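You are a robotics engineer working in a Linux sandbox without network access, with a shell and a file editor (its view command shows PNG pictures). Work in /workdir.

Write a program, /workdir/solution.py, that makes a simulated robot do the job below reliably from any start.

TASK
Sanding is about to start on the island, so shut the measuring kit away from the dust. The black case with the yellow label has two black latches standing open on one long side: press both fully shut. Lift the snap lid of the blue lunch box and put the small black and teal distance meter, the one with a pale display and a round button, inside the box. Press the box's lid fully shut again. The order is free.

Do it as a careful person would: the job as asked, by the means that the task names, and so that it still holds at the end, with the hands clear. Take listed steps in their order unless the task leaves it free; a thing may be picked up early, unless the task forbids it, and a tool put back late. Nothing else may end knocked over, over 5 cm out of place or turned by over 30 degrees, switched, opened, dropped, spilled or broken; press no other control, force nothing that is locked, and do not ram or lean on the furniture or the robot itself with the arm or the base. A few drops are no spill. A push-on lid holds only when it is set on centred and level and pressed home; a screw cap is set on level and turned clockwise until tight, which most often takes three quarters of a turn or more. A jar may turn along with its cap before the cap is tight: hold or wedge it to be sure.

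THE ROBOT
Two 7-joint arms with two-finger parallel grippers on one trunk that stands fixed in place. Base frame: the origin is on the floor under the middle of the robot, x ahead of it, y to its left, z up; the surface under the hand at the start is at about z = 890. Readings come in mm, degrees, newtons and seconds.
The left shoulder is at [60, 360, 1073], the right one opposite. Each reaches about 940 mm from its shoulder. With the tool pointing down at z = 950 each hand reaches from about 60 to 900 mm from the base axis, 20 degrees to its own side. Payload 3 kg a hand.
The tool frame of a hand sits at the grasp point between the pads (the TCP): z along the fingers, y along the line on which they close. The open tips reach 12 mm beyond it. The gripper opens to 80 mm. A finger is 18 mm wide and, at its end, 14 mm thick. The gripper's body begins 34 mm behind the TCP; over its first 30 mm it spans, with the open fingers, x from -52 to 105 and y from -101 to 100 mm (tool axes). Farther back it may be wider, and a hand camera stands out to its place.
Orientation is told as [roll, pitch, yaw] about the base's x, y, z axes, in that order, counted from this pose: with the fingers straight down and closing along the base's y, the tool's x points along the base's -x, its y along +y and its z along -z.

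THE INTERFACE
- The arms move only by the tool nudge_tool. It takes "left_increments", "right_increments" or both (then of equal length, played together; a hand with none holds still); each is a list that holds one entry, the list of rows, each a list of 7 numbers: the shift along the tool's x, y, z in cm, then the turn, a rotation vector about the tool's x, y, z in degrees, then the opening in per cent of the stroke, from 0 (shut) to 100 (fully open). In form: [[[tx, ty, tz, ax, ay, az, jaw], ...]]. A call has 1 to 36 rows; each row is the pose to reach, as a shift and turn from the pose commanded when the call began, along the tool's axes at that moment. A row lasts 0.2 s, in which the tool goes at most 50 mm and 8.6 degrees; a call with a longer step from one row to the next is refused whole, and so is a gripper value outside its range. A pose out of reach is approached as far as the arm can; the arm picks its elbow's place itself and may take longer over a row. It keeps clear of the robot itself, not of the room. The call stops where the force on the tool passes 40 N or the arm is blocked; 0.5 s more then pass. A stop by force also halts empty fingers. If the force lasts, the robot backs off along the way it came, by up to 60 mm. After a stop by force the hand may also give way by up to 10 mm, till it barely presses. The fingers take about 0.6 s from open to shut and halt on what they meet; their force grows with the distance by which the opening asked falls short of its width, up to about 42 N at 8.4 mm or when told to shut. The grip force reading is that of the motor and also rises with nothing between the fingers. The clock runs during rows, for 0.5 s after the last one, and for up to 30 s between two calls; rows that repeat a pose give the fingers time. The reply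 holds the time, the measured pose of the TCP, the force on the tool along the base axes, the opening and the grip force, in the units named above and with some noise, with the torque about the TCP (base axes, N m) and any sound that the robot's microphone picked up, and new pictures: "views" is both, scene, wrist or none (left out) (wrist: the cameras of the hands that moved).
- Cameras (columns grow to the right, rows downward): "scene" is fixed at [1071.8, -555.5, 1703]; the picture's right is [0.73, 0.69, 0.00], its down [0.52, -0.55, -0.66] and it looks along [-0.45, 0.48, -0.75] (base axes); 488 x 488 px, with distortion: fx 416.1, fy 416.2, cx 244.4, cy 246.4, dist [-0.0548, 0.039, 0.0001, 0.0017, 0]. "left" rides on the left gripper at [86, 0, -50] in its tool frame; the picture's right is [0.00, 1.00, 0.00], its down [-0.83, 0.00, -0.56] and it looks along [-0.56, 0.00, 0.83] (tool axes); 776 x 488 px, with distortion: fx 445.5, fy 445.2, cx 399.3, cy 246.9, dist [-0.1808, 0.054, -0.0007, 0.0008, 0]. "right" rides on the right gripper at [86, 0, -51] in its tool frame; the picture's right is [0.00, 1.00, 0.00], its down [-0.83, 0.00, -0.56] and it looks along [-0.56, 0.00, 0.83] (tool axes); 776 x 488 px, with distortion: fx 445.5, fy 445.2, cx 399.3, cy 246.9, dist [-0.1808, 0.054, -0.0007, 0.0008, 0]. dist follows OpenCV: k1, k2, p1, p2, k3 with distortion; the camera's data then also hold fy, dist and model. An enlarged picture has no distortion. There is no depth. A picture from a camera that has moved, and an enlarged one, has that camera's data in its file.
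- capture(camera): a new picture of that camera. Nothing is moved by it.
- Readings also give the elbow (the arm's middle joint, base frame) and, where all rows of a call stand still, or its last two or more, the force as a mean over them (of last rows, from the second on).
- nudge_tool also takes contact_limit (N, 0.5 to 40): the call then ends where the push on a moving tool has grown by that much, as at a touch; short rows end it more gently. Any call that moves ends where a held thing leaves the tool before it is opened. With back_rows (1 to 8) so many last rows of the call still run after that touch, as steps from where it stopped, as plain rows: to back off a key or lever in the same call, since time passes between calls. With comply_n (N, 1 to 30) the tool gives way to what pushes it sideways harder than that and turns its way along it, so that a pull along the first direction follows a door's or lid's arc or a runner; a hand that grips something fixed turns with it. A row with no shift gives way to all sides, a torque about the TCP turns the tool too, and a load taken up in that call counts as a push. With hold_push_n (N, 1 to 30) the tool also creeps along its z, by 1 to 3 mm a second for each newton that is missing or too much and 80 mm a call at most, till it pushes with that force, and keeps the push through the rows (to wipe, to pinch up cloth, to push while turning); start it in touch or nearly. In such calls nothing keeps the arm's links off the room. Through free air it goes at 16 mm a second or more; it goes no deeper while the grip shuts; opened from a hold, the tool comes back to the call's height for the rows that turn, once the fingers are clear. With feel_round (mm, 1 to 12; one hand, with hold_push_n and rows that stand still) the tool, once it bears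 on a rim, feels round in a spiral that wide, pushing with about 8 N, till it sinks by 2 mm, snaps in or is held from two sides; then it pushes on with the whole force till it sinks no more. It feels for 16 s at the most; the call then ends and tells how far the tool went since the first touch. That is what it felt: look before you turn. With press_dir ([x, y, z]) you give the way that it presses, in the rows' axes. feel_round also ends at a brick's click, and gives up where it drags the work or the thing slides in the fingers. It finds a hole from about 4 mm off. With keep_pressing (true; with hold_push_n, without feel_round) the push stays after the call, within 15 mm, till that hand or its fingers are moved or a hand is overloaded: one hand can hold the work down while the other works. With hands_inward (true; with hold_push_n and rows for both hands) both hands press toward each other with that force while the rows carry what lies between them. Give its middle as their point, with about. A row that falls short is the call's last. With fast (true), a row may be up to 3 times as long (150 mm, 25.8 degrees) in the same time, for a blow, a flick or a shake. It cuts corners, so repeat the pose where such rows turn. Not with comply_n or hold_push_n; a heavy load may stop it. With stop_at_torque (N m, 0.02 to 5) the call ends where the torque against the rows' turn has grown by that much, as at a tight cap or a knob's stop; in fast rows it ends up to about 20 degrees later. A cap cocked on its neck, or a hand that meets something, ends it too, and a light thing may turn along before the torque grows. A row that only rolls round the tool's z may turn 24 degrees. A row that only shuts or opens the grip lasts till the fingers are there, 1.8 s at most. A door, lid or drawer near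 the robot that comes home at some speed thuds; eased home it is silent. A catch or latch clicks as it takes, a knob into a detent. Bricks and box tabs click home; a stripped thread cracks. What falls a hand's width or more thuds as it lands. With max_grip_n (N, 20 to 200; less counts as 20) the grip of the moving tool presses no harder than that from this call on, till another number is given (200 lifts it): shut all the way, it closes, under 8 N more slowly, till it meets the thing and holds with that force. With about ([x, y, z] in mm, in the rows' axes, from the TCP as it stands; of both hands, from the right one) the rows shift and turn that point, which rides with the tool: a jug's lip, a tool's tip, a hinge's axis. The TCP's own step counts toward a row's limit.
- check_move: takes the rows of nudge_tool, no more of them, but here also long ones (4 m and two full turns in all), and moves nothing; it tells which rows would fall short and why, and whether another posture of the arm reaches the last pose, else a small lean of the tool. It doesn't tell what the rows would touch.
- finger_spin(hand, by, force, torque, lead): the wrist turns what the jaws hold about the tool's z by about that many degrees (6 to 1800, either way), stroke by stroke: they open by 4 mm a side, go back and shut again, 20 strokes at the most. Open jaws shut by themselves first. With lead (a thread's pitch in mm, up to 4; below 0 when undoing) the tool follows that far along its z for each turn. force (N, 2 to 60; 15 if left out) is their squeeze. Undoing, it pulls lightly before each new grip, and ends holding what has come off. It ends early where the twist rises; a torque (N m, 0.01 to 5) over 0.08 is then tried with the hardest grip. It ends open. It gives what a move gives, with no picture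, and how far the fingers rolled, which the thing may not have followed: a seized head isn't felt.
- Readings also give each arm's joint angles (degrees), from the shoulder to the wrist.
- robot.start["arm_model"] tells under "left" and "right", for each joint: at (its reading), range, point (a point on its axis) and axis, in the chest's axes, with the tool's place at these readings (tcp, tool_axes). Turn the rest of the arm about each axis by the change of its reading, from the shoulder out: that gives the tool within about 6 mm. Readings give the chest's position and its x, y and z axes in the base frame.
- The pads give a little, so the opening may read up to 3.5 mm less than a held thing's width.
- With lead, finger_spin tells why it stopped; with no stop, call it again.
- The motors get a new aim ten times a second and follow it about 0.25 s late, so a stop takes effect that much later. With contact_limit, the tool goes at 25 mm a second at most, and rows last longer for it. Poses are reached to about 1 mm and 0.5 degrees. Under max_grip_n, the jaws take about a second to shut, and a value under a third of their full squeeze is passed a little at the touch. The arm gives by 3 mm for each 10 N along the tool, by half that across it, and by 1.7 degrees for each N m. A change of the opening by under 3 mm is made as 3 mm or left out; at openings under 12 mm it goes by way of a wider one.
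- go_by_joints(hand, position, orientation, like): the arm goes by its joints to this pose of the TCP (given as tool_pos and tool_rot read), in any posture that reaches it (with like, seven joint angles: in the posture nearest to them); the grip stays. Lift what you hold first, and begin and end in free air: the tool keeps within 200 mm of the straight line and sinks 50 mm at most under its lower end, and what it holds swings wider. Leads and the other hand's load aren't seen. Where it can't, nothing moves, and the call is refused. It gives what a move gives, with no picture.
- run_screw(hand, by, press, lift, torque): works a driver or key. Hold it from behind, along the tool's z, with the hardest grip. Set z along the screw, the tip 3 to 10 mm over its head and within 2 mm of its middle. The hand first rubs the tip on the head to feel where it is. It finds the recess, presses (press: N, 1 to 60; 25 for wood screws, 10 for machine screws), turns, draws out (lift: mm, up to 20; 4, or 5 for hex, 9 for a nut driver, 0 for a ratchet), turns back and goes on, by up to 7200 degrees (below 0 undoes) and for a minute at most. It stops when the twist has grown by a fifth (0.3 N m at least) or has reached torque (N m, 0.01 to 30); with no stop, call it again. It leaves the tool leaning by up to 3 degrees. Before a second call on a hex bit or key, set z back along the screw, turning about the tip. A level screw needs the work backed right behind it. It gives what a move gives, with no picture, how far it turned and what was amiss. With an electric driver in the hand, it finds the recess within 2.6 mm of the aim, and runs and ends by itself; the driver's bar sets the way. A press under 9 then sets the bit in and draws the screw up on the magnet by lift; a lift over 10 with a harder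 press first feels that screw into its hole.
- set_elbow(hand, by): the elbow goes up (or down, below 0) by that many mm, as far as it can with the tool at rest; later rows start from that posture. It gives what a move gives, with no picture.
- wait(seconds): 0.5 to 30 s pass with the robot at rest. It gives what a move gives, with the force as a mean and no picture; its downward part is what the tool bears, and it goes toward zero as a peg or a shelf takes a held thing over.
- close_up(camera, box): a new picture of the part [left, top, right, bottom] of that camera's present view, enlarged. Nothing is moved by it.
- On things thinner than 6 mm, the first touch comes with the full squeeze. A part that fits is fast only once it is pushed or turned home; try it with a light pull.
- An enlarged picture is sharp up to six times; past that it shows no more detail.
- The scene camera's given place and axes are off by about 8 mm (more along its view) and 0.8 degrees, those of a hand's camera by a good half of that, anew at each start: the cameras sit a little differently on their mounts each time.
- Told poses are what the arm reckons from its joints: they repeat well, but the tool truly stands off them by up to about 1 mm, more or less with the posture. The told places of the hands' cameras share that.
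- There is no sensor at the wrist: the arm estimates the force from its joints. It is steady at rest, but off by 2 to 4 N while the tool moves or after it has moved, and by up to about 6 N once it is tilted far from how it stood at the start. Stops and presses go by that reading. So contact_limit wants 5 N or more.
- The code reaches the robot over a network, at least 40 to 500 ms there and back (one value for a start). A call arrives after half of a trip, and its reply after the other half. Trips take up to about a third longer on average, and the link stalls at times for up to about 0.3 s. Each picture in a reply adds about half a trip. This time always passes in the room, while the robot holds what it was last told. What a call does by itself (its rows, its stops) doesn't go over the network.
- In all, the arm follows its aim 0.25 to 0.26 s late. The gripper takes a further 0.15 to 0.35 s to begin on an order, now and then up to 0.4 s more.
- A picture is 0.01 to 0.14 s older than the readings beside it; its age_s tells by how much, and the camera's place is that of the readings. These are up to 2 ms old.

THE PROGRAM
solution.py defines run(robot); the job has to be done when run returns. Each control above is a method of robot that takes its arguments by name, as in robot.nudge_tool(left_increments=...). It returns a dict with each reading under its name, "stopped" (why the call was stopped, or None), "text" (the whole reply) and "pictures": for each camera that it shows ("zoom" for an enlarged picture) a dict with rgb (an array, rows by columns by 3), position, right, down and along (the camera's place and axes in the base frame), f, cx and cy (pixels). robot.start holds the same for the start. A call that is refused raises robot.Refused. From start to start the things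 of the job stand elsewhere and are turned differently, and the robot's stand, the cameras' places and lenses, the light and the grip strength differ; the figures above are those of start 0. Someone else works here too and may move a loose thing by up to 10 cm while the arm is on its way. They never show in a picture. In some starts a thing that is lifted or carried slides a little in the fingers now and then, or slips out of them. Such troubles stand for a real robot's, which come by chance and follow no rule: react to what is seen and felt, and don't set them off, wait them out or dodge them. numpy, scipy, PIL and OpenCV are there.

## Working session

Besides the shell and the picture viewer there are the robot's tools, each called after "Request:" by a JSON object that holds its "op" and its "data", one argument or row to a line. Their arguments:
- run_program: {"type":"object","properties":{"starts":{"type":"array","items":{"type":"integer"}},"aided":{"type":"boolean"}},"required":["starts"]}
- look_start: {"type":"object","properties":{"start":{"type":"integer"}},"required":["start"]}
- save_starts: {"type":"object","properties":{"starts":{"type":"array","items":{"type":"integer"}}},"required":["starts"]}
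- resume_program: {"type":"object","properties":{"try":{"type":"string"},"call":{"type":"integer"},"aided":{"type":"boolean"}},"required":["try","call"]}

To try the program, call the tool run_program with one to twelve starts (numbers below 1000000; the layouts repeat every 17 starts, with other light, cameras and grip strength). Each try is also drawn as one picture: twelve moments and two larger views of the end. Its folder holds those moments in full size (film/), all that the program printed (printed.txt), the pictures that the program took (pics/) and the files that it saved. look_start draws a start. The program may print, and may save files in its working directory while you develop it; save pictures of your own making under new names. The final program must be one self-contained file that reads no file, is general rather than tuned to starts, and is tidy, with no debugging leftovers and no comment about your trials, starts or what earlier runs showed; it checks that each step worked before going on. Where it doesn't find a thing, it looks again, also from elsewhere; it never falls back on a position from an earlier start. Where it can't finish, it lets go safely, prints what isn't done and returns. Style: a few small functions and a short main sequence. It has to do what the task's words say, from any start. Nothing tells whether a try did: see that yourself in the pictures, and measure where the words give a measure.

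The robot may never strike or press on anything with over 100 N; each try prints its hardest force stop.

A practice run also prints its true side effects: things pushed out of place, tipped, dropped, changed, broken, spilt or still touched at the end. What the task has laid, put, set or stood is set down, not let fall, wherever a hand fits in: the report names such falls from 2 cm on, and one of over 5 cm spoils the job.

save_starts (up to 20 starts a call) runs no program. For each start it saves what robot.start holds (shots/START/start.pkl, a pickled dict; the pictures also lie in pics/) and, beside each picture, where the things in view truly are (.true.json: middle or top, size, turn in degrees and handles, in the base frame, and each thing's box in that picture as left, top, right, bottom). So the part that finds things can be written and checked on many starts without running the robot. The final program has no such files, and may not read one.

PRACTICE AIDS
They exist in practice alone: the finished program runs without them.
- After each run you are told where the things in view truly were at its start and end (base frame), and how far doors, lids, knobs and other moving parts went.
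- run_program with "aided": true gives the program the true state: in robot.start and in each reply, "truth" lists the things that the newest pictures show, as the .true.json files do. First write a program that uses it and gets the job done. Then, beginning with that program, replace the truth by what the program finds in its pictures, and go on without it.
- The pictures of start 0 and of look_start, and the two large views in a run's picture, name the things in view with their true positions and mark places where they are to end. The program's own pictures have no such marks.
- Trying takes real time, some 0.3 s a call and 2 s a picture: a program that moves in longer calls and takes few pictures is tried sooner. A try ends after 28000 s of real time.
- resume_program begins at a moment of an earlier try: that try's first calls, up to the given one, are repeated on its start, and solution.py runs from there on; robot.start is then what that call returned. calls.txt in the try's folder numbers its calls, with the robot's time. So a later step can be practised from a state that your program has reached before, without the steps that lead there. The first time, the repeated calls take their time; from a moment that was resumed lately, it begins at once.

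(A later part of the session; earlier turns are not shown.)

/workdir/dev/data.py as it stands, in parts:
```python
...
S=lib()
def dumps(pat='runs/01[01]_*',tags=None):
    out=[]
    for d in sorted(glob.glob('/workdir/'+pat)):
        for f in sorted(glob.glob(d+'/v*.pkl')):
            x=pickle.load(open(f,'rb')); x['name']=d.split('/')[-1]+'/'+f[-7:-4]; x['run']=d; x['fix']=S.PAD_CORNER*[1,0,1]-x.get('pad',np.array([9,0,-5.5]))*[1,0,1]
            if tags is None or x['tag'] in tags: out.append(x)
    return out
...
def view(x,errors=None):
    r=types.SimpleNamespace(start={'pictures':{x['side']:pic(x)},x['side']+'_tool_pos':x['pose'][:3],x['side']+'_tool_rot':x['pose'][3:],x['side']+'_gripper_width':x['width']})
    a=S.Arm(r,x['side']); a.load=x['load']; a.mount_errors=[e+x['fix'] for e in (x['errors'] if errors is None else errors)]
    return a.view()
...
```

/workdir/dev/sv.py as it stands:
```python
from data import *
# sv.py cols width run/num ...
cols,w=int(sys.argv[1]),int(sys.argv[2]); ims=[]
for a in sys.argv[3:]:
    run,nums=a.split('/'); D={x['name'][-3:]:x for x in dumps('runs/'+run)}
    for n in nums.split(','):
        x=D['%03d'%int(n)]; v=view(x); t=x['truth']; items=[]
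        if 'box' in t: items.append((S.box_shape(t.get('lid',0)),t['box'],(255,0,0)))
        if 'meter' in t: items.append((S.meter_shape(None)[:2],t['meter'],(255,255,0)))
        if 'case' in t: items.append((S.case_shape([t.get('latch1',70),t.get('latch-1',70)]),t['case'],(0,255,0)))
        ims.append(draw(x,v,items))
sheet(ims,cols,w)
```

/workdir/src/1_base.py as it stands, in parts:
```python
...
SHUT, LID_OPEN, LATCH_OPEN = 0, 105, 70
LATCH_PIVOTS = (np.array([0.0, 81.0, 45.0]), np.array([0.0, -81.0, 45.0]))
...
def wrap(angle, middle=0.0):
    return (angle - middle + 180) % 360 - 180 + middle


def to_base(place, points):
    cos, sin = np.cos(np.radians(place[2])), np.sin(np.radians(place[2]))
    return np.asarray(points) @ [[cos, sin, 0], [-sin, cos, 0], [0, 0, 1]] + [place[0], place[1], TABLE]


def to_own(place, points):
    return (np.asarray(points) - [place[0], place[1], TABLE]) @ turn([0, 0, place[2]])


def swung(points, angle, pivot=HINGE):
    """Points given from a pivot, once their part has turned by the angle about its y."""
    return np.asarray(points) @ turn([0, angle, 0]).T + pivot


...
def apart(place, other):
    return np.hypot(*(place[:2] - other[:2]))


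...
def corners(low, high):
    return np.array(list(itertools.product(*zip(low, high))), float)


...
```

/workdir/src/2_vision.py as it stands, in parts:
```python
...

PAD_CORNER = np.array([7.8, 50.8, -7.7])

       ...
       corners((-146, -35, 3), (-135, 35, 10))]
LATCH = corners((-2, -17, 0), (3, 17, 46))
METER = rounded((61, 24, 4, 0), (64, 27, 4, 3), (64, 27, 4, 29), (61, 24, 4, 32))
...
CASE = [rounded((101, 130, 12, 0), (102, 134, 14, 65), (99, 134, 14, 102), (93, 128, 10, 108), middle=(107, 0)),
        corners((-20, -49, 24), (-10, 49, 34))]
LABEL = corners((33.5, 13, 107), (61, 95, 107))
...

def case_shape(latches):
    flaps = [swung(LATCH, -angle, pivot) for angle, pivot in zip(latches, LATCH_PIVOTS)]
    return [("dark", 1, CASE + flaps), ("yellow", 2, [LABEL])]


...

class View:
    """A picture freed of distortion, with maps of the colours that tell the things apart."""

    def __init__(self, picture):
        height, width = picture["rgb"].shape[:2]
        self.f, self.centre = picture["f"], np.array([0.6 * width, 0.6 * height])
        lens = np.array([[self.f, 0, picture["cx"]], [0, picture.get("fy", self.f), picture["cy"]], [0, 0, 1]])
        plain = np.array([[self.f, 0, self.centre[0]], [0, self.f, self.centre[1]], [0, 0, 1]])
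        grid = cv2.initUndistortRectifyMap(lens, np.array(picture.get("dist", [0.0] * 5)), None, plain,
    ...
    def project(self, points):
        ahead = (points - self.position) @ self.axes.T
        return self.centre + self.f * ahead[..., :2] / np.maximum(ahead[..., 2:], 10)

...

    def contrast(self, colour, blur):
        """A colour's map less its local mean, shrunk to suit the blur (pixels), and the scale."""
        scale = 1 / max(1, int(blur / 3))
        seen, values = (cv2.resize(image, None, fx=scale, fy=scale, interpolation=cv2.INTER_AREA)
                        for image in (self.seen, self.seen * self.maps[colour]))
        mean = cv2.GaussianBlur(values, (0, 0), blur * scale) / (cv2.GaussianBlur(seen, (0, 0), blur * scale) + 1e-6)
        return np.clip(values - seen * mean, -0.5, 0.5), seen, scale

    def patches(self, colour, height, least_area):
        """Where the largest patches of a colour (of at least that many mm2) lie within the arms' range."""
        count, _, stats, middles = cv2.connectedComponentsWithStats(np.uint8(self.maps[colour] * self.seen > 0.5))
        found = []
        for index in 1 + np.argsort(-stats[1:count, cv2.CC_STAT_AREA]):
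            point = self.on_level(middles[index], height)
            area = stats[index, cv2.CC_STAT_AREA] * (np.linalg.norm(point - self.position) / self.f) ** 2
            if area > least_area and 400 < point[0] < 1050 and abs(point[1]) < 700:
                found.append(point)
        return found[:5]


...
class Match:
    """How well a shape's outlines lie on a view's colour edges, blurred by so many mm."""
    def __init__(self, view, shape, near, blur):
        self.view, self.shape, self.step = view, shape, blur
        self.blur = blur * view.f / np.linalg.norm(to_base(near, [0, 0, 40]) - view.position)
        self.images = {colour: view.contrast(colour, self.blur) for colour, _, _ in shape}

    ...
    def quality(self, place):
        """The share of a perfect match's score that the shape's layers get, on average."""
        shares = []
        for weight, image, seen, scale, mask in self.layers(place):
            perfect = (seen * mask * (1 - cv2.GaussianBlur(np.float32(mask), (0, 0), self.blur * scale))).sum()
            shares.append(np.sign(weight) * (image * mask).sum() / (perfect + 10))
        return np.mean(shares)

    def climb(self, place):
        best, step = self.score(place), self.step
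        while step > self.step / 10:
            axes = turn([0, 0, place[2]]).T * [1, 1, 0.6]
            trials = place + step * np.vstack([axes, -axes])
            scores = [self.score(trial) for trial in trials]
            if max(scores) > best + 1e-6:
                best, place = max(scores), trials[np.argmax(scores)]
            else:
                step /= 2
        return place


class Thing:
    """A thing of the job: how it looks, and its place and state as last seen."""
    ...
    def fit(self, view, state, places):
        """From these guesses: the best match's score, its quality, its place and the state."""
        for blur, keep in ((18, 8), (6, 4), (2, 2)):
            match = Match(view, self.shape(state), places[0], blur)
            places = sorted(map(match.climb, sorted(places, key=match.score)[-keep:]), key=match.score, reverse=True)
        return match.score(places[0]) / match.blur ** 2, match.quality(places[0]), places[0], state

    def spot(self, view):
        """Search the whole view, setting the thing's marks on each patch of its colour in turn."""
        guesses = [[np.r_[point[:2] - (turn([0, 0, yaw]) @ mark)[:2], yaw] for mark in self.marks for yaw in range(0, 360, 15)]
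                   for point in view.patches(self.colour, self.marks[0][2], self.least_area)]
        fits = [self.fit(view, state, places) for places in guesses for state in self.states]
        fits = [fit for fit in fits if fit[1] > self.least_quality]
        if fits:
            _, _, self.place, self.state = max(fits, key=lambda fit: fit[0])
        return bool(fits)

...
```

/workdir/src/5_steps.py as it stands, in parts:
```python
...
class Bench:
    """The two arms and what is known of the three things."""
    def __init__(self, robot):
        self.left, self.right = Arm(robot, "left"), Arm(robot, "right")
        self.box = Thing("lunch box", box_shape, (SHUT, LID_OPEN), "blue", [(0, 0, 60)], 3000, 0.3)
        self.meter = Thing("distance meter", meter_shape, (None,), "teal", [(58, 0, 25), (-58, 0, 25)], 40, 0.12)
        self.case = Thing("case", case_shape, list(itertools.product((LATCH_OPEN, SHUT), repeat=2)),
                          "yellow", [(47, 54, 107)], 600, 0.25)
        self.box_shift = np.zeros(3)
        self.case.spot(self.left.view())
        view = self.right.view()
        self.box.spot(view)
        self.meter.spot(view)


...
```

View /workdir/dev/m.png

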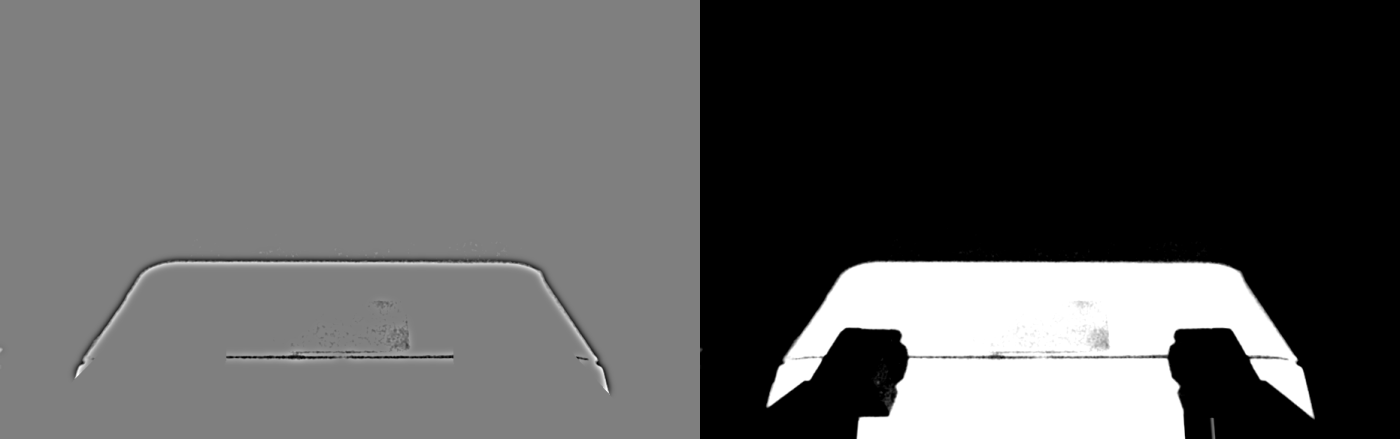

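```bash
cd /workdir && python - <<'E'
s=open('src/2_vision.py').read()
a=s.index("    def contrast(self"); b=s.index("    def patches")
s=s[:a]+'''    def edges(self, colour, blur):
        """A colour's edges as bands so many pixels wide, shrunk to suit; what is seen of them; the scale."""
        scale = 1 / max(1, int(blur / 3))
        seen, values = (cv2.resize(image, None, fx=scale, fy=scale, interpolation=cv2.INTER_AREA)
                        for image in (self.seen, self.seen * self.maps[colour]))
        return np.clip(bands(values, seen, blur * scale), -0.25, 0.25), seen, scale

'''+s[b:]
s=s.replace('''class View:''','''def bands(values, seen, blur):
    """A fine blur of the values less a coarse one, taken over the seen pixels alone."""
    fine, coarse = (cv2.GaussianBlur(values, (0, 0), width) / (cv2.GaussianBlur(seen, (0, 0), width) + 1e-6)
                    for width in (FINE * blur, blur))
    return seen * (fine - coarse)


class View:''')
s=s.replace("view.contrast(colour","view.edges(colour")
s=s.replace("perfect = (seen * mask * (1 - cv2.GaussianBlur(np.float32(mask), (0, 0), self.blur * scale))).sum()","perfect = (mask * bands(seen * mask, seen, self.blur * scale)).sum()")
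s=s.replace("for blur, keep in ((18, 8), (6, 4), (2, 2)):","for blur, keep in zip(BLURS, (8, 4, 2)):")
s=s.replace("PAD_CORNER = np","FINE, BLURS = 0.4, (20, 8, 4)\nPAD_CORNER = np")
s=s.replace("while step > self.step / 10:","while step > self.step / 20:")
open('src/2_vision.py','w').write(s)
E
cd dev && cat > ev2.py <<'E'
from data import *
from multiprocessing import Pool
cv2.setNumThreads(1)
def thing(name):
    return {'box':S.Thing('b',S.box_shape,(0,105),'blue',[(0,0,60)],3000,.3),'meter':S.Thing('m',S.meter_shape,(None,),'teal',[(58,0,25),(-58,0,25)],40,.12),'case':S.Thing('c',S.case_shape,[(70,70)],'yellow',[(47,54,107)],600,.25)}[name]
CF=[(.1,(18,6,2)),(.4,(20,8,3)),(.4,(20,8,4)),(.4,(20,10,6)),(.6,(20,8,4))]
def one(x):
    name=x['tag'].split('_')[0] if x['tag'][0]!='l' else 'box'; v=view(x); t=x['truth'][name]; T=thing(name); out=[]
    for S.FINE,S.BLURS in CF:
        _,q,p,_=T.fit(v,T.state,[t+[3,-3,1]]); out.append(np.r_[S.to_own(t,[*p[:2],0])[:2],p[2]-t[2],q])
    return x['tag'],np.array(out)
tags=('box_along','box_hover','meter_az','meter_hover','meter_near','case_top')
R=Pool(2).map(one,dumps(tags=tags)+dumps('runs/013*',tags=('lift_lid/close_in',))[1:])
for tag in tags+('lift_lid/close_in',):
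    G=np.array([g for t,g in R if t==tag]); print(tag)
    for k,c in enumerate(CF): print('  ',c,'mean',G[:,k].mean(0).round(1)[:3],'std',G[:,k].std(0).round(1)[:3],'max',np.abs(G[:,k,:3]).max(0).round(1),'qmin',G[:,k,3].min().round(2))
E
OMP_NUM_THREADS=1 python ev2.py
```

```text
box_along
   (0.1, (18, 6, 2)) mean [ 0.2 -0.1 -0.1] std [1.6 1.4 0.5] max [3.3 2.8 1.1] qmin 0.5
   (0.4, (20, 8, 3)) mean [ 0.1 -0.1 -0. ] std [1.7 1.4 0.5] max [3.4 2.9 1.2] qmin 0.79
   (0.4, (20, 8, 4)) mean [ 0.1 -0.  -0. ] std [1.6 1.4 0.5] max [3.3 2.7 0.9] qmin 0.82
   (0.4, (20, 10, 6)) mean [ 0.2 -0.  -0.1] std [1.6 1.3 0.5] max [3.2 2.5 1. ] qmin 0.83
   (0.6, (20, 8, 4)) mean [ 0.2  0.  -0.1] std [1.7 1.4 0.5] max [3.3 2.7 1. ] qmin 0.83
box_hover
   (0.1, (18, 6, 2)) mean [-0.7 -0.1 -0.1] std [1.3 1.3 0.5] max [2.8 2.  1.1] qmin 0.5
   (0.4, (20, 8, 3)) mean [-0.7 -0.3 -0.1] std [1.3 1.1 0.6] max [2.7 2.  1.3] qmin 0.69
   (0.4, (20, 8, 4)) mean [-0.5 -0.3 -0.1] std [1.1 1.1 0.5] max [2.2 1.8 1. ] qmin 0.74
   (0.4, (20, 10, 6)) mean [-0.4 -0.2  0. ] std [1.1 1.2 0.8] max [2.6 2.1 1.5] qmin 0.8
   (0.6, (20, 8, 4)) mean [-0.5 -0.2 -0.2] std [1.2 1.1 0.5] max [2.5 2.2 1. ] qmin 0.75
meter_az
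   (0.1, (18, 6, 2)) mean [-1.5 -0.3 -0.1] std [1.5 1.3 0.9] max [4.8 2.9 2. ] qmin 0.18
   (0.4, (20, 8, 3)) mean [-1.  -0.4 -0.1] std [1.3 1.2 0.9] max [4.2 3.  1.7] qmin 0.32
   (0.4, (20, 8, 4)) mean [-0.8 -0.5 -0.4] std [1.5 1.4 0.9] max [3.7 3.8 2.3] qmin 0.33
   (0.4, (20, 10, 6)) mean [-0.6  0.1 -0.1] std [1.6 1.9 1. ] max [3.8 3.8 2.2] qmin 0.36
   (0.6, (20, 8, 4)) mean [-0.9 -0.2 -0.3] std [1.4 1.6 1.2] max [3.3 4.2 2.4] qmin 0.37
meter_hover
   (0.1, (18, 6, 2)) mean [-0.4  0.1  0. ] std [1.9 0.6 0.4] max [4.5 1.  0.6] qmin 0.29
   (0.4, (20, 8, 3)) mean [-0.6  0.1 -0. ] std [1.4 0.6 0.3] max [4.3 1.1 0.6] qmin 0.38
   (0.4, (20, 8, 4)) mean [-0.8  0.1 -0. ] std [0.9 0.6 0.4] max [2.  1.  0.9] qmin 0.36
   (0.4, (20, 10, 6)) mean [-0.5  0.3  0. ] std [0.7 0.6 0.5] max [1.5 1.3 1.3] qmin 0.35
   (0.6, (20, 8, 4)) mean [-0.7  0.1 -0.1] std [1.  0.6 0.4] max [3.4 0.9 0.8] qmin 0.41
meter_near
   (0.1, (18, 6, 2)) mean [ 0.3  0.1 -0.2] std [1.8 0.4 0.2] max [4.  0.6 0.6] qmin 0.24
   (0.4, (20, 8, 3)) mean [ 0.5  0.  -0.1] std [1.  0.5 0.3] max [1.9 1.  0.8] qmin 0.37
   (0.4, (20, 8, 4)) mean [ 0.3  0.1 -0.1] std [1.1 0.5 0.3] max [2.2 0.7 0.6] qmin 0.4
   (0.4, (20, 10, 6)) mean [ 0.1  0.1 -0. ] std [0.9 0.6 0.5] max [1.3 1.4 0.8] qmin 0.39
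   (0.6, (20, 8, 4)) mean [-0.  -0.  -0.4] std [0.5 0.9 1. ] max [0.7 2.2 2.6] qmin 0.43
case_top
   (0.1, (18, 6, 2)) mean [ 0.2 -0.2  0.1] std [1.3 1.3 0.3] max [2.1 2.9 0.7] qmin 0.39
   (0.4, (20, 8, 3)) mean [ 0.1 -0.1  0. ] std [1.3 1.1 0.3] max [2.5 2.8 0.6] qmin 0.65
   (0.4, (20, 8, 4)) mean [ 0.3 -0.1  0. ] std [1.2 1.1 0.3] max [2.2 2.7 0.6] qmin 0.71
   (0.4, (20, 10, 6)) mean [ 0.2 -0.1  0.1] std [1.3 1.3 0.3] max [2.3 3.2 0.6] qmin 0.8
   (0.6, (20, 8, 4)) mean [ 0.2 -0.1 -0. ] std [1.2 1.1 0.3] max [2.2 2.7 0.5] qmin 0.76
lift_lid/close_in
   (0.1, (18, 6, 2)) mean [2.9 2.1 0.1] std [0. 0. 0.] max [2.9 2.1 0.1] qmin 0.66
   (0.4, (20, 8, 3)) mean [ 2.5 -2.9  0.5] std [0. 0. 0.] max [2.5 2.9 0.5] qmin 0.74
   (0.4, (20, 8, 4)) mean [ 2.  -1.   0.7] std [0. 0. 0.] max [2.  1.  0.7] qmin 0.84
   (0.4, (20, 10, 6)) mean [ 2.  -0.9  0.7] std [0. 0. 0.] max [2.  0.9 0.7] qmin 0.88
   (0.6, (20, 8, 4)) mean [ 0.8 -0.6  0.4] std [0. 0. 0.] max [0.8 0.6 0.4] qmin 0.86
```

```bash
cd /workdir && python - <<'E'
s=open('src/2_vision.py').read()
s=s.replace('''        fits = [self.fit(view, state, places) for places in guesses for state in self.states]
''','''        if self.place is not None:
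            guesses.append([self.place, self.place + [0, 0, 180]])
        fits = [self.fit(view, state, places) for places in guesses for state in self.states]
''')
s=s.replace('''def case_shape(latches):
    flaps = [swung(LATCH, -angle, pivot) for angle, pivot in zip(latches, LATCH_PIVOTS)]
    return [("dark", 1, CASE + flaps), ("yellow", 2, [LABEL])]
''','''def case_shape(_):
    return [("dark", 1, CASE), ("yellow", 2, [LABEL])]
''')
s=s.replace("LATCH = corners((-2, -17, 0), (3, 17, 46))","LATCH_TIP = corners((-2, -17, 18), (3, 17, 46))")
s+='''def latch_share(view, case, pivot):
    """Whether the dark flap of an open latch stands out against the island."""
    return Match(view, [("dark", 1, [swung(LATCH_TIP, -LATCH_OPEN, pivot)])], case, 8).quality(case)


'''
open('src/2_vision.py','w').write(s)
s=open('src/5_steps.py').read()
s=s.replace('"blue", [(0, 0, 60)], 3000','"blue", [(0, 0, 60), (80, 0, 60)], 3000')
s=s.replace('''case_shape, list(itertools.product((LATCH_OPEN, SHUT), repeat=2)),
                          "yellow"''','''case_shape, (None,), "yellow"''')
open('src/5_steps.py','w').write(s)
s=open('dev/sv.py').read()
s=s.replace("items.append((S.case_shape([t.get('latch1',70),t.get('latch-1',70)]),","items.append((S.case_shape(0)+[(0,0,[S.swung(S.LATCH_TIP,-70,p)]) for p in S.LATCH_PIVOTS],")
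open('dev/sv.py','w').write(s)
E
cd dev && cat > ev3.py <<'E'
from data import *
from multiprocessing import Pool
import time
cv2.setNumThreads(1)
class Dummy:
    def __getattr__(s,k): return s
    def __call__(s,*a,**k): return s
def things():
    A,sp=S.Arm,S.Thing.spot; S.Arm=lambda *a:Dummy(); S.Thing.spot=lambda *a:0
    b=S.Bench(None); S.Arm,S.Thing.spot=A,sp; return dict(box=b.box,meter=b.meter,case=b.case)
def one(x):
    v=view(x); out=[]
    for name in (('box','meter') if x['side']=='right' else ('case',)):
        if name not in x['truth']: continue
        T=things()[name]; t=x['truth'][name]; F=[]; f=T.fit
        T.fit=lambda *a:(F.append(f(*a)),F[-1])[1]; t0=time.time(); T.least_quality=0; T.spot(v)
        good=lambda r:S.apart(r[2],t)<15 and abs(S.wrap(2*(r[2][2]-t[2])))<16 and (name!='box' or r[3]==round(x['truth']['lid']))
        u=v.project(S.to_base(t,[100 if name=='case' else 0,0,40])).astype(int); vis=bool(0<=u[0]<931 and 0<=u[1]<585 and v.seen[u[1],u[0]]>0)
        best=max(F,key=lambda r:r[0]) if F else None
        out.append((name,x['name'],x['tag'],vis,max([r[1] for r in F if good(r)],default=-1),max([r[1] for r in F if S.apart(r[2],t)>150],default=-1),best is not None and good(best),best is not None and abs(S.wrap(best[2][2]-t[2]))>90,time.time()-t0,best and best[1]))
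    if x['side']=='left' and x['tag'] in('case_top','/find'):
        for s,p in zip((1,-1),S.LATCH_PIVOTS): out.append(('latch',x['name'],x['truth']['latch%d'%s],[S.latch_share(v,x['truth']['case']+d,p) for d in([0,0,0],[3,2,0],[-3,-2,0])]))
    return out
if __name__=='__main__':
    D=[x for x in dumps(sys.argv[1]) if x['tag'] in('start','','survey','box_along','meter_az','case_top','park') or x['tag'].endswith('/find')]
    R=sum(Pool(2).map(one,D),[]); pickle.dump(R,open('ev3.pkl','wb'))
    for name in('box','meter','case'):
        Q=[r for r in R if r[0]==name]; V=[r for r in Q if r[3]]
        print(name,len(Q),'visible',len(V),'time',np.mean([r[8] for r in Q]).round(1))
        print('  lowest true q',[(r[1][2:],r[2],round(r[4],2)) for r in sorted(V,key=lambda r:r[4])[:6]])
        print('  highest false q',[(r[1][2:],r[2],round(r[5],2)) for r in sorted(Q,key=lambda r:-r[5])[:4]])
        print('  best not good',[(r[1][2:],r[2],r[9] and round(r[9],2)) for r in V if not r[6]][:10]); print('  flips',[(r[1][2:],r[2]) for r in V if r[6] and r[7] and r[2] not in('start','survey','park','meter_az')])
    L=[r for r in R if r[0]=='latch']
    for o in(1,0):
        q=np.array([r[3] for r in L if (r[2]>30)==o]); print('latch open' if o else 'latch shut',len(q),q.min(0).round(2),q.max(0).round(2))
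E
OMP_NUM_THREADS=1 python ev3.py 'runs/01[013]_*' | sed 's/np.float[36][24]//g'
```

```text
box 99 visible 91 time 0.6
  lowest true q [('1_start6/012', 'park', -1), ('1_start5/001', 'start', (0.64)), ('1_start7/013', 'park', (0.67)), ('1_start5/004', 'survey', (0.67)), ('1_start5/010', 'meter_az', (0.68)), ('3_start0/011', '/find', (0.73))]
  highest false q [('3_start0/018', '/find', (0.56)), ('3_start0/014', '/find', (0.55)), ('3_start0/010', '/find', (0.53)), ('1_start5/007', 'box_along', (0.33))]
  best not good [('1_start6/012', 'park', (0.36))]
  flips []
meter 99 visible 81 time 0.5
  lowest true q [('3_start0/013', '/find', (0.31)), ('1_start15/001', 'start', (0.33)), ('1_start15/010', 'meter_az', (0.34)), ('1_start11/013', 'park', (0.34)), ('3_start0/009', '/find', (0.35)), ('0_start0/010', 'meter_az', (0.35))]
  highest false q [('1_start9/006', 'box_along', (0.29)), ('1_start4/013', 'park', (0.16)), ('1_start4/001', 'start', (0.08)), ('0_start0/001', 'start', -1)]
  best not good []
  flips []
case 78 visible 74 time 0.6
  lowest true q [('1_start11/003', 'park', (0.6)), ('1_start3/019', 'park', (0.62)), ('1_start4/003', 'park', (0.62)), ('1_start11/019', 'park', (0.62)), ('1_start3/003', 'park', (0.63)), ('1_start4/019', 'park', (0.63))]
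  highest false q [('1_start9/013', 'survey', (0.32)), ('0_start0/013', 'survey', (0.29)), ('1_start4/014', 'survey', (0.28)), ('3_start0/035', '/find', (0.28))]
  best not good []
  flips []
latch open 41 [0.33 0.31 0.17] [0.5  0.51 0.4 ]
latch shut 1 [-0.07 -0.11 -0.04] [-0.07 -0.11 -0.04]
```

```bash
cd /workdir && ls && wc -l src/* && cat src/1_base.py src/2_vision.py
```

```text
dev
pics
runs
shots
solution.py
src
start0
  107 src/1_base.py
  206 src/2_vision.py
   58 src/3_arm.py
  204 src/4_plan.py
  275 src/5_steps.py
  850 total
"""Put the distance meter into the lunch box, shut the box and latch the laser case.

Lengths are in mm and angles in degrees. A tool pose is [x, y, z, roll, pitch, yaw]. A thing's
place is [x, y, yaw] on the island's top. Its own x points from the lip to the hinge (lunch box),
from the display to the button (meter), or from between the latches to the back (case).
"""
import itertools

import cv2
import numpy as np
from scipy.spatial.transform import Rotation

TABLE = 890.0
DOWN = np.diag([-1.0, 1.0, -1.0])
SHOULDER = {"left": np.array([60.0, 360.0, 1073.0]), "right": np.array([60.0, -360.0, 1073.0])}
MID_YAW = {"left": -45.0, "right": 45.0}
PARK = {"left": np.array([500.0, 400, 1250, 0, 0, 0]), "right": np.array([500.0, -400, 1250, 0, 0, 0])}
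WRIST_REACH, WRIST_TWIST = 710.0, 158.0
CRUISE, TOUCH = TABLE + 245, 10

HINGE = np.array([71.0, 0.0, 44.0])
BOX_TOP, BOX_FLOOR, LIP_WIDTH, METER_TOP, GRIP_HEIGHT = 75.0, 4.0, 70.0, 32.0, 24.0
SHUT, LID_OPEN, LATCH_OPEN = 0, 105, 70
LATCH_PIVOTS = (np.array([0.0, 81.0, 45.0]), np.array([0.0, -81.0, 45.0]))


class Unfinished(Exception):
    """A part of the job cannot be done."""


# ---------------------------------------------------------------- geometry

def turn(angles):
    return Rotation.from_euler("xyz", angles, degrees=True).as_matrix()


def tool_axes(pose):
    return turn(np.asarray(pose)[..., 3:]) @ DOWN


def wrap(angle, middle=0.0):
    return (angle - middle + 180) % 360 - 180 + middle


def to_base(place, points):
    cos, sin = np.cos(np.radians(place[2])), np.sin(np.radians(place[2]))
    return np.asarray(points) @ [[cos, sin, 0], [-sin, cos, 0], [0, 0, 1]] + [place[0], place[1], TABLE]


def to_own(place, points):
    return (np.asarray(points) - [place[0], place[1], TABLE]) @ turn([0, 0, place[2]])


def swung(points, angle, pivot=HINGE):
    """Points given from a pivot, once their part has turned by the angle about its y."""
    return np.asarray(points) @ turn([0, angle, 0]).T + pivot


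def pose_at(point, angles, part=(0, 0, 0)):
    """The tool pose with these angles that brings a part of the tool to the point."""
    return np.r_[point - turn(angles) @ DOWN @ part, angles]


def shifted(pose, shift):
    return pose + np.r_[shift, 0, 0, 0]


def raised(pose, height):
    return shifted(pose, [0, 0, height])


def apart(place, other):
    return np.hypot(*(place[:2] - other[:2]))


def in_steps(way, step):
    """The poses after the first along a way, no more than a step and 7.5 degrees apart."""
    poses = []
    for start, end in zip(way, way[1:]):
        change = end - start
        count = int(np.ceil(max(1, np.linalg.norm(change[:3]) / step, np.abs(change[3:]).sum() / 7.5)))
        poses.extend(np.linspace(start, end, count + 1)[1:])
    return np.array(poses)


def lattice(low, high, spacing):
    ranges = [np.linspace(a, b, int(np.ceil((b - a) / spacing)) + 1) for a, b in zip(low, high)]
    return np.array(list(itertools.product(*ranges)))


def corners(low, high):
    return np.array(list(itertools.product(*zip(low, high))), float)


def rounded(*layers, middle=(0, 0)):
    """Outline points of a stack of rounded rectangles, each (half x, half y, radius, z)."""
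    arc = np.radians(np.linspace(0, 90, 5))
    return np.array([[middle[0] + sx * (x - r + r * np.cos(a)), middle[1] + sy * (y - r + r * np.sin(a)), z]
                     for x, y, r, z in layers for sx in (-1, 1) for sy in (-1, 1) for a in arc])


def finger(side, jaw):
    """Outline points of one finger in the tool's axes."""
    return np.array([[x, side * (jaw / 2 + y), z] for x in (-9, 9)
                     for z, thickness in ((12, 14), (-4, 14), (-19, 22), (-34, 27)) for y in (0, thickness)])


# ---------------------------------------------------------------- seeing

FINE, BLURS = 0.4, (20, 8, 4)
PAD_CORNER = np.array([7.8, 50.8, -7.7])

BASE = [rounded((60, 99, 20, 0), (68.5, 105, 24, 43)), corners((-71, -25, 23), (-60, 25, 43)),
        corners((60, 40, 39), (74, 78, 47)), corners((60, -78, 39), (74, -40, 47))]
LID = [rounded((68.5, 105, 24, 0), (67, 103.5, 24, 25), (58.5, 96, 18, 31), middle=(-71, 0)),
       corners((-146, -35, 3), (-135, 35, 10))]
LATCH_TIP = corners((-2, -17, 18), (3, 17, 46))
METER = rounded((61, 24, 4, 0), (64, 27, 4, 3), (64, 27, 4, 29), (61, 24, 4, 32))
BUMPERS = [corners((56, -27.5, 1), (63, 27.5, 32)), corners((-63, -27.5, 1), (-56, 27.5, 32))]
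DISPLAY = corners((-42.5, -15.5, 32), (11, 15.5, 32))
CASE = [rounded((101, 130, 12, 0), (102, 134, 14, 65), (99, 134, 14, 102), (93, 128, 10, 108), middle=(107, 0)),
        corners((-20, -49, 24), (-10, 49, 34))]
LABEL = corners((33.5, 13, 107), (61, 95, 107))


def box_shape(lid):
    return [("blue", 1, BASE + [swung(part, lid) for part in LID])]


def meter_shape(_):
    return [("dark", 1, [METER]), ("dark", -1.5, [DISPLAY]), ("teal", 1, BUMPERS)]


def case_shape(_):
    return [("dark", 1, CASE), ("yellow", 2, [LABEL])]


def ramp(value, low, high):
    return np.clip((value - low) / (high - low), 0, 1)


def bands(values, seen, blur):
    """A fine blur of the values less a coarse one, taken over the seen pixels alone."""
    fine, coarse = (cv2.GaussianBlur(values, (0, 0), width) / (cv2.GaussianBlur(seen, (0, 0), width) + 1e-6)
                    for width in (FINE * blur, blur))
    return seen * (fine - coarse)


class View:
    """A picture freed of distortion, with maps of the colours that tell the things apart."""

    def __init__(self, picture):
        height, width = picture["rgb"].shape[:2]
        self.f, self.centre = picture["f"], np.array([0.6 * width, 0.6 * height])
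        lens = np.array([[self.f, 0, picture["cx"]], [0, picture.get("fy", self.f), picture["cy"]], [0, 0, 1]])
        plain = np.array([[self.f, 0, self.centre[0]], [0, self.f, self.centre[1]], [0, 0, 1]])
        grid = cv2.initUndistortRectifyMap(lens, np.array(picture.get("dist", [0.0] * 5)), None, plain,
                                           (int(1.2 * width), int(1.2 * height)), cv2.CV_32FC1)
        rgb = cv2.remap(np.float32(picture["rgb"]), *grid, cv2.INTER_LINEAR, borderMode=cv2.BORDER_REPLICATE)
        self.seen = cv2.remap(np.ones((height, width), np.float32), *grid, cv2.INTER_NEAREST)
        self.position = np.array(picture["position"], float)
        self.axes = np.array([picture["right"], picture["down"], picture["along"]], float)
        red, green, blue = cv2.split(cv2.GaussianBlur(rgb, (0, 0), 0.7))
        self.maps = {"dark": -np.log(np.maximum(np.maximum(red, green), blue) + 12),
                     "blue": ramp((blue - np.maximum(red, green)) / (blue + 60), 0.04, 0.18),
                     "teal": ramp((np.minimum(green, blue) - red - np.abs(green - blue)) / (green + 40), 0.03, 0.15),
                     "yellow": ramp((np.minimum(red, 1.25 * green) - blue) / (red + 40), 0.25, 0.45)}

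    def project(self, points):
        ahead = (points - self.position) @ self.axes.T
        return self.centre + self.f * ahead[..., :2] / np.maximum(ahead[..., 2:], 10)

    def on_level(self, pixel, height):
        ray = np.r_[(pixel - self.centre) / self.f, 1] @ self.axes
        return self.position + ray * (TABLE + height - self.position[2]) / min(ray[2], -1e-3)

    def outline(self, parts, scale=1.0, shape=None):
        """The pixels that these convex parts cover, in the picture shrunk by the scale."""
        mask = np.zeros(shape or self.seen.shape, np.uint8)
        for points in parts:
            pixels = (self.project(points) + 0.5) * scale - 0.5
            cv2.fillConvexPoly(mask, cv2.convexHull(np.int32(16 * pixels)), 1, shift=4)
        return mask

    def edges(self, colour, blur):
        """A colour's edges as bands so many pixels wide, shrunk to suit; what is seen of them; the scale."""
        scale = 1 / max(1, int(blur / 3))
        seen, values = (cv2.resize(image, None, fx=scale, fy=scale, interpolation=cv2.INTER_AREA)
                        for image in (self.seen, self.seen * self.maps[colour]))
        return np.clip(bands(values, seen, blur * scale), -0.25, 0.25), seen, scale

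    def patches(self, colour, height, least_area):
        """Where the largest patches of a colour (of at least that many mm2) lie within the arms' range."""
        count, _, stats, middles = cv2.connectedComponentsWithStats(np.uint8(self.maps[colour] * self.seen > 0.5))
        found = []
        for index in 1 + np.argsort(-stats[1:count, cv2.CC_STAT_AREA]):
            point = self.on_level(middles[index], height)
            area = stats[index, cv2.CC_STAT_AREA] * (np.linalg.norm(point - self.position) / self.f) ** 2
            if area > least_area and 400 < point[0] < 1050 and abs(point[1]) < 700:
                found.append(point)
        return found[:5]


def find_pad_corner(view, pose, side):
    """The pixel of the sharp corner of an open finger's black pad, or None."""
    corner = PAD_CORNER * [1, side, 1]
    expected, *ends = view.project(pose[:3] + (corner + [[0, 0, 0], [0, 0, 12], [0, -7 * side, 0]]) @ tool_axes(pose).T)
    x, y = np.int32(expected)
    columns, rows = np.float32(np.meshgrid(np.arange(x - 60, x + 60, 0.5), np.arange(y - 60, y + 60, 0.5)))
    edges = []
    for end, other in (ends, ends[::-1]):
        along = end - expected
        inward = np.array([-along[1], along[0]]) / np.linalg.norm(along)
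        inward *= 2 * np.sign(inward @ (other - expected))
        inner, outer = (sum(cv2.remap(view.maps["dark"], columns + float(dx), rows + float(dy), cv2.INTER_LINEAR)
                            for dx, dy in np.linspace(0.1, 1, 12)[:, None] * along + offset) / 12
                        for offset in (inward, -inward))
        edges.append(np.maximum(inner - outer, 0))
    score = edges[0] * np.sqrt(edges[1])
    best = np.unravel_index(score.argmax(), score.shape)
    return np.array([columns[best], rows[best]]) if score[best] > 0.2 else None


def mount_error(view, pose):
    """How far the camera sits from its told place (tool axes), judged by the open fingers, or None."""
    pixels = [find_pad_corner(view, pose, side) for side in (-1, 1)]
    if any(pixel is None for pixel in pixels) or abs(pixels[0][1] - pixels[1][1]) > 16:
        return None
    depth = 2 * PAD_CORNER[1] * view.f / np.linalg.norm(pixels[1] - pixels[0])
    seen_at = view.position + depth * np.r_[(np.mean(pixels, 0) - view.centre) / view.f, 1] @ view.axes
    error = PAD_CORNER * [1, 0, 1] - (seen_at - pose[:3]) @ tool_axes(pose)
    return error if np.linalg.norm(error) < 16 else None


class Match:
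    """How well a shape's outlines lie on a view's colour edges, blurred by so many mm."""

    def __init__(self, view, shape, near, blur):
        self.view, self.shape, self.step = view, shape, blur
        self.blur = blur * view.f / np.linalg.norm(to_base(near, [0, 0, 40]) - view.position)
        self.images = {colour: view.edges(colour, self.blur) for colour, _, _ in shape}

    def layers(self, place):
        for colour, weight, parts in self.shape:
            image, seen, scale = self.images[colour]
            yield weight, image, seen, scale, self.view.outline([to_base(place, p) for p in parts], scale, image.shape)

    def score(self, place):
        return sum(weight * cv2.mean(image, mask)[0] * cv2.countNonZero(mask)
                   for weight, image, _, _, mask in self.layers(place))

    def quality(self, place):
        """The share of a perfect match's score that the shape's layers get, on average."""
        shares = []
        for weight, image, seen, scale, mask in self.layers(place):
            perfect = (mask * bands(seen * mask, seen, self.blur * scale)).sum()
            shares.append(np.sign(weight) * (image * mask).sum() / (perfect + 10))
        return np.mean(shares)

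    def climb(self, place):
        best, step = self.score(place), self.step
        while step > self.step / 20:
            axes = turn([0, 0, place[2]]).T * [1, 1, 0.6]
            trials = place + step * np.vstack([axes, -axes])
            scores = [self.score(trial) for trial in trials]
            if max(scores) > best + 1e-6:
                best, place = max(scores), trials[np.argmax(scores)]
            else:
                step /= 2
        return place


class Thing:
    """A thing of the job: how it looks, and its place and state as last seen."""

    def __init__(self, name, shape, states, colour, marks, least_area, least_quality):
        self.name, self.shape, self.states = name, shape, states
        self.colour, self.marks, self.least_area, self.least_quality = colour, marks, least_area, least_quality
        self.place, self.state = None, states[0]

    def fit(self, view, state, places):
        """From these guesses: the best match's score, its quality, its place and the state."""
        for blur, keep in zip(BLURS, (8, 4, 2)):
            match = Match(view, self.shape(state), places[0], blur)
            places = sorted(map(match.climb, sorted(places, key=match.score)[-keep:]), key=match.score, reverse=True)
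        return match.score(places[0]) / match.blur ** 2, match.quality(places[0]), places[0], state

    def spot(self, view):
        """Search the whole view, setting the thing's marks on each patch of its colour in turn."""
        guesses = [[np.r_[point[:2] - (turn([0, 0, yaw]) @ mark)[:2], yaw] for mark in self.marks for yaw in range(0, 360, 15)]
                   for point in view.patches(self.colour, self.marks[0][2], self.least_area)]
        if self.place is not None:
            guesses.append([self.place, self.place + [0, 0, 180]])
        fits = [self.fit(view, state, places) for places in guesses for state in self.states]
        fits = [fit for fit in fits if fit[1] > self.least_quality]
        if fits:
            _, _, self.place, self.state = max(fits, key=lambda fit: fit[0])
        return bool(fits)

    def confirm(self, view):
        """Refine the place from a closer view; False if the thing is no longer there."""
        _, quality, place, _ = self.fit(view, self.state, [self.place])
        still = quality > self.least_quality and apart(place, self.place) < 12 and abs(place[2] - self.place[2]) < 6
        if still:
            self.place = place
        return still


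def latch_share(view, case, pivot):
    """Whether the dark flap of an open latch stands out against the island."""
    return Match(view, [("dark", 1, [swung(LATCH_TIP, -LATCH_OPEN, pivot)])], case, 8).quality(case)
```

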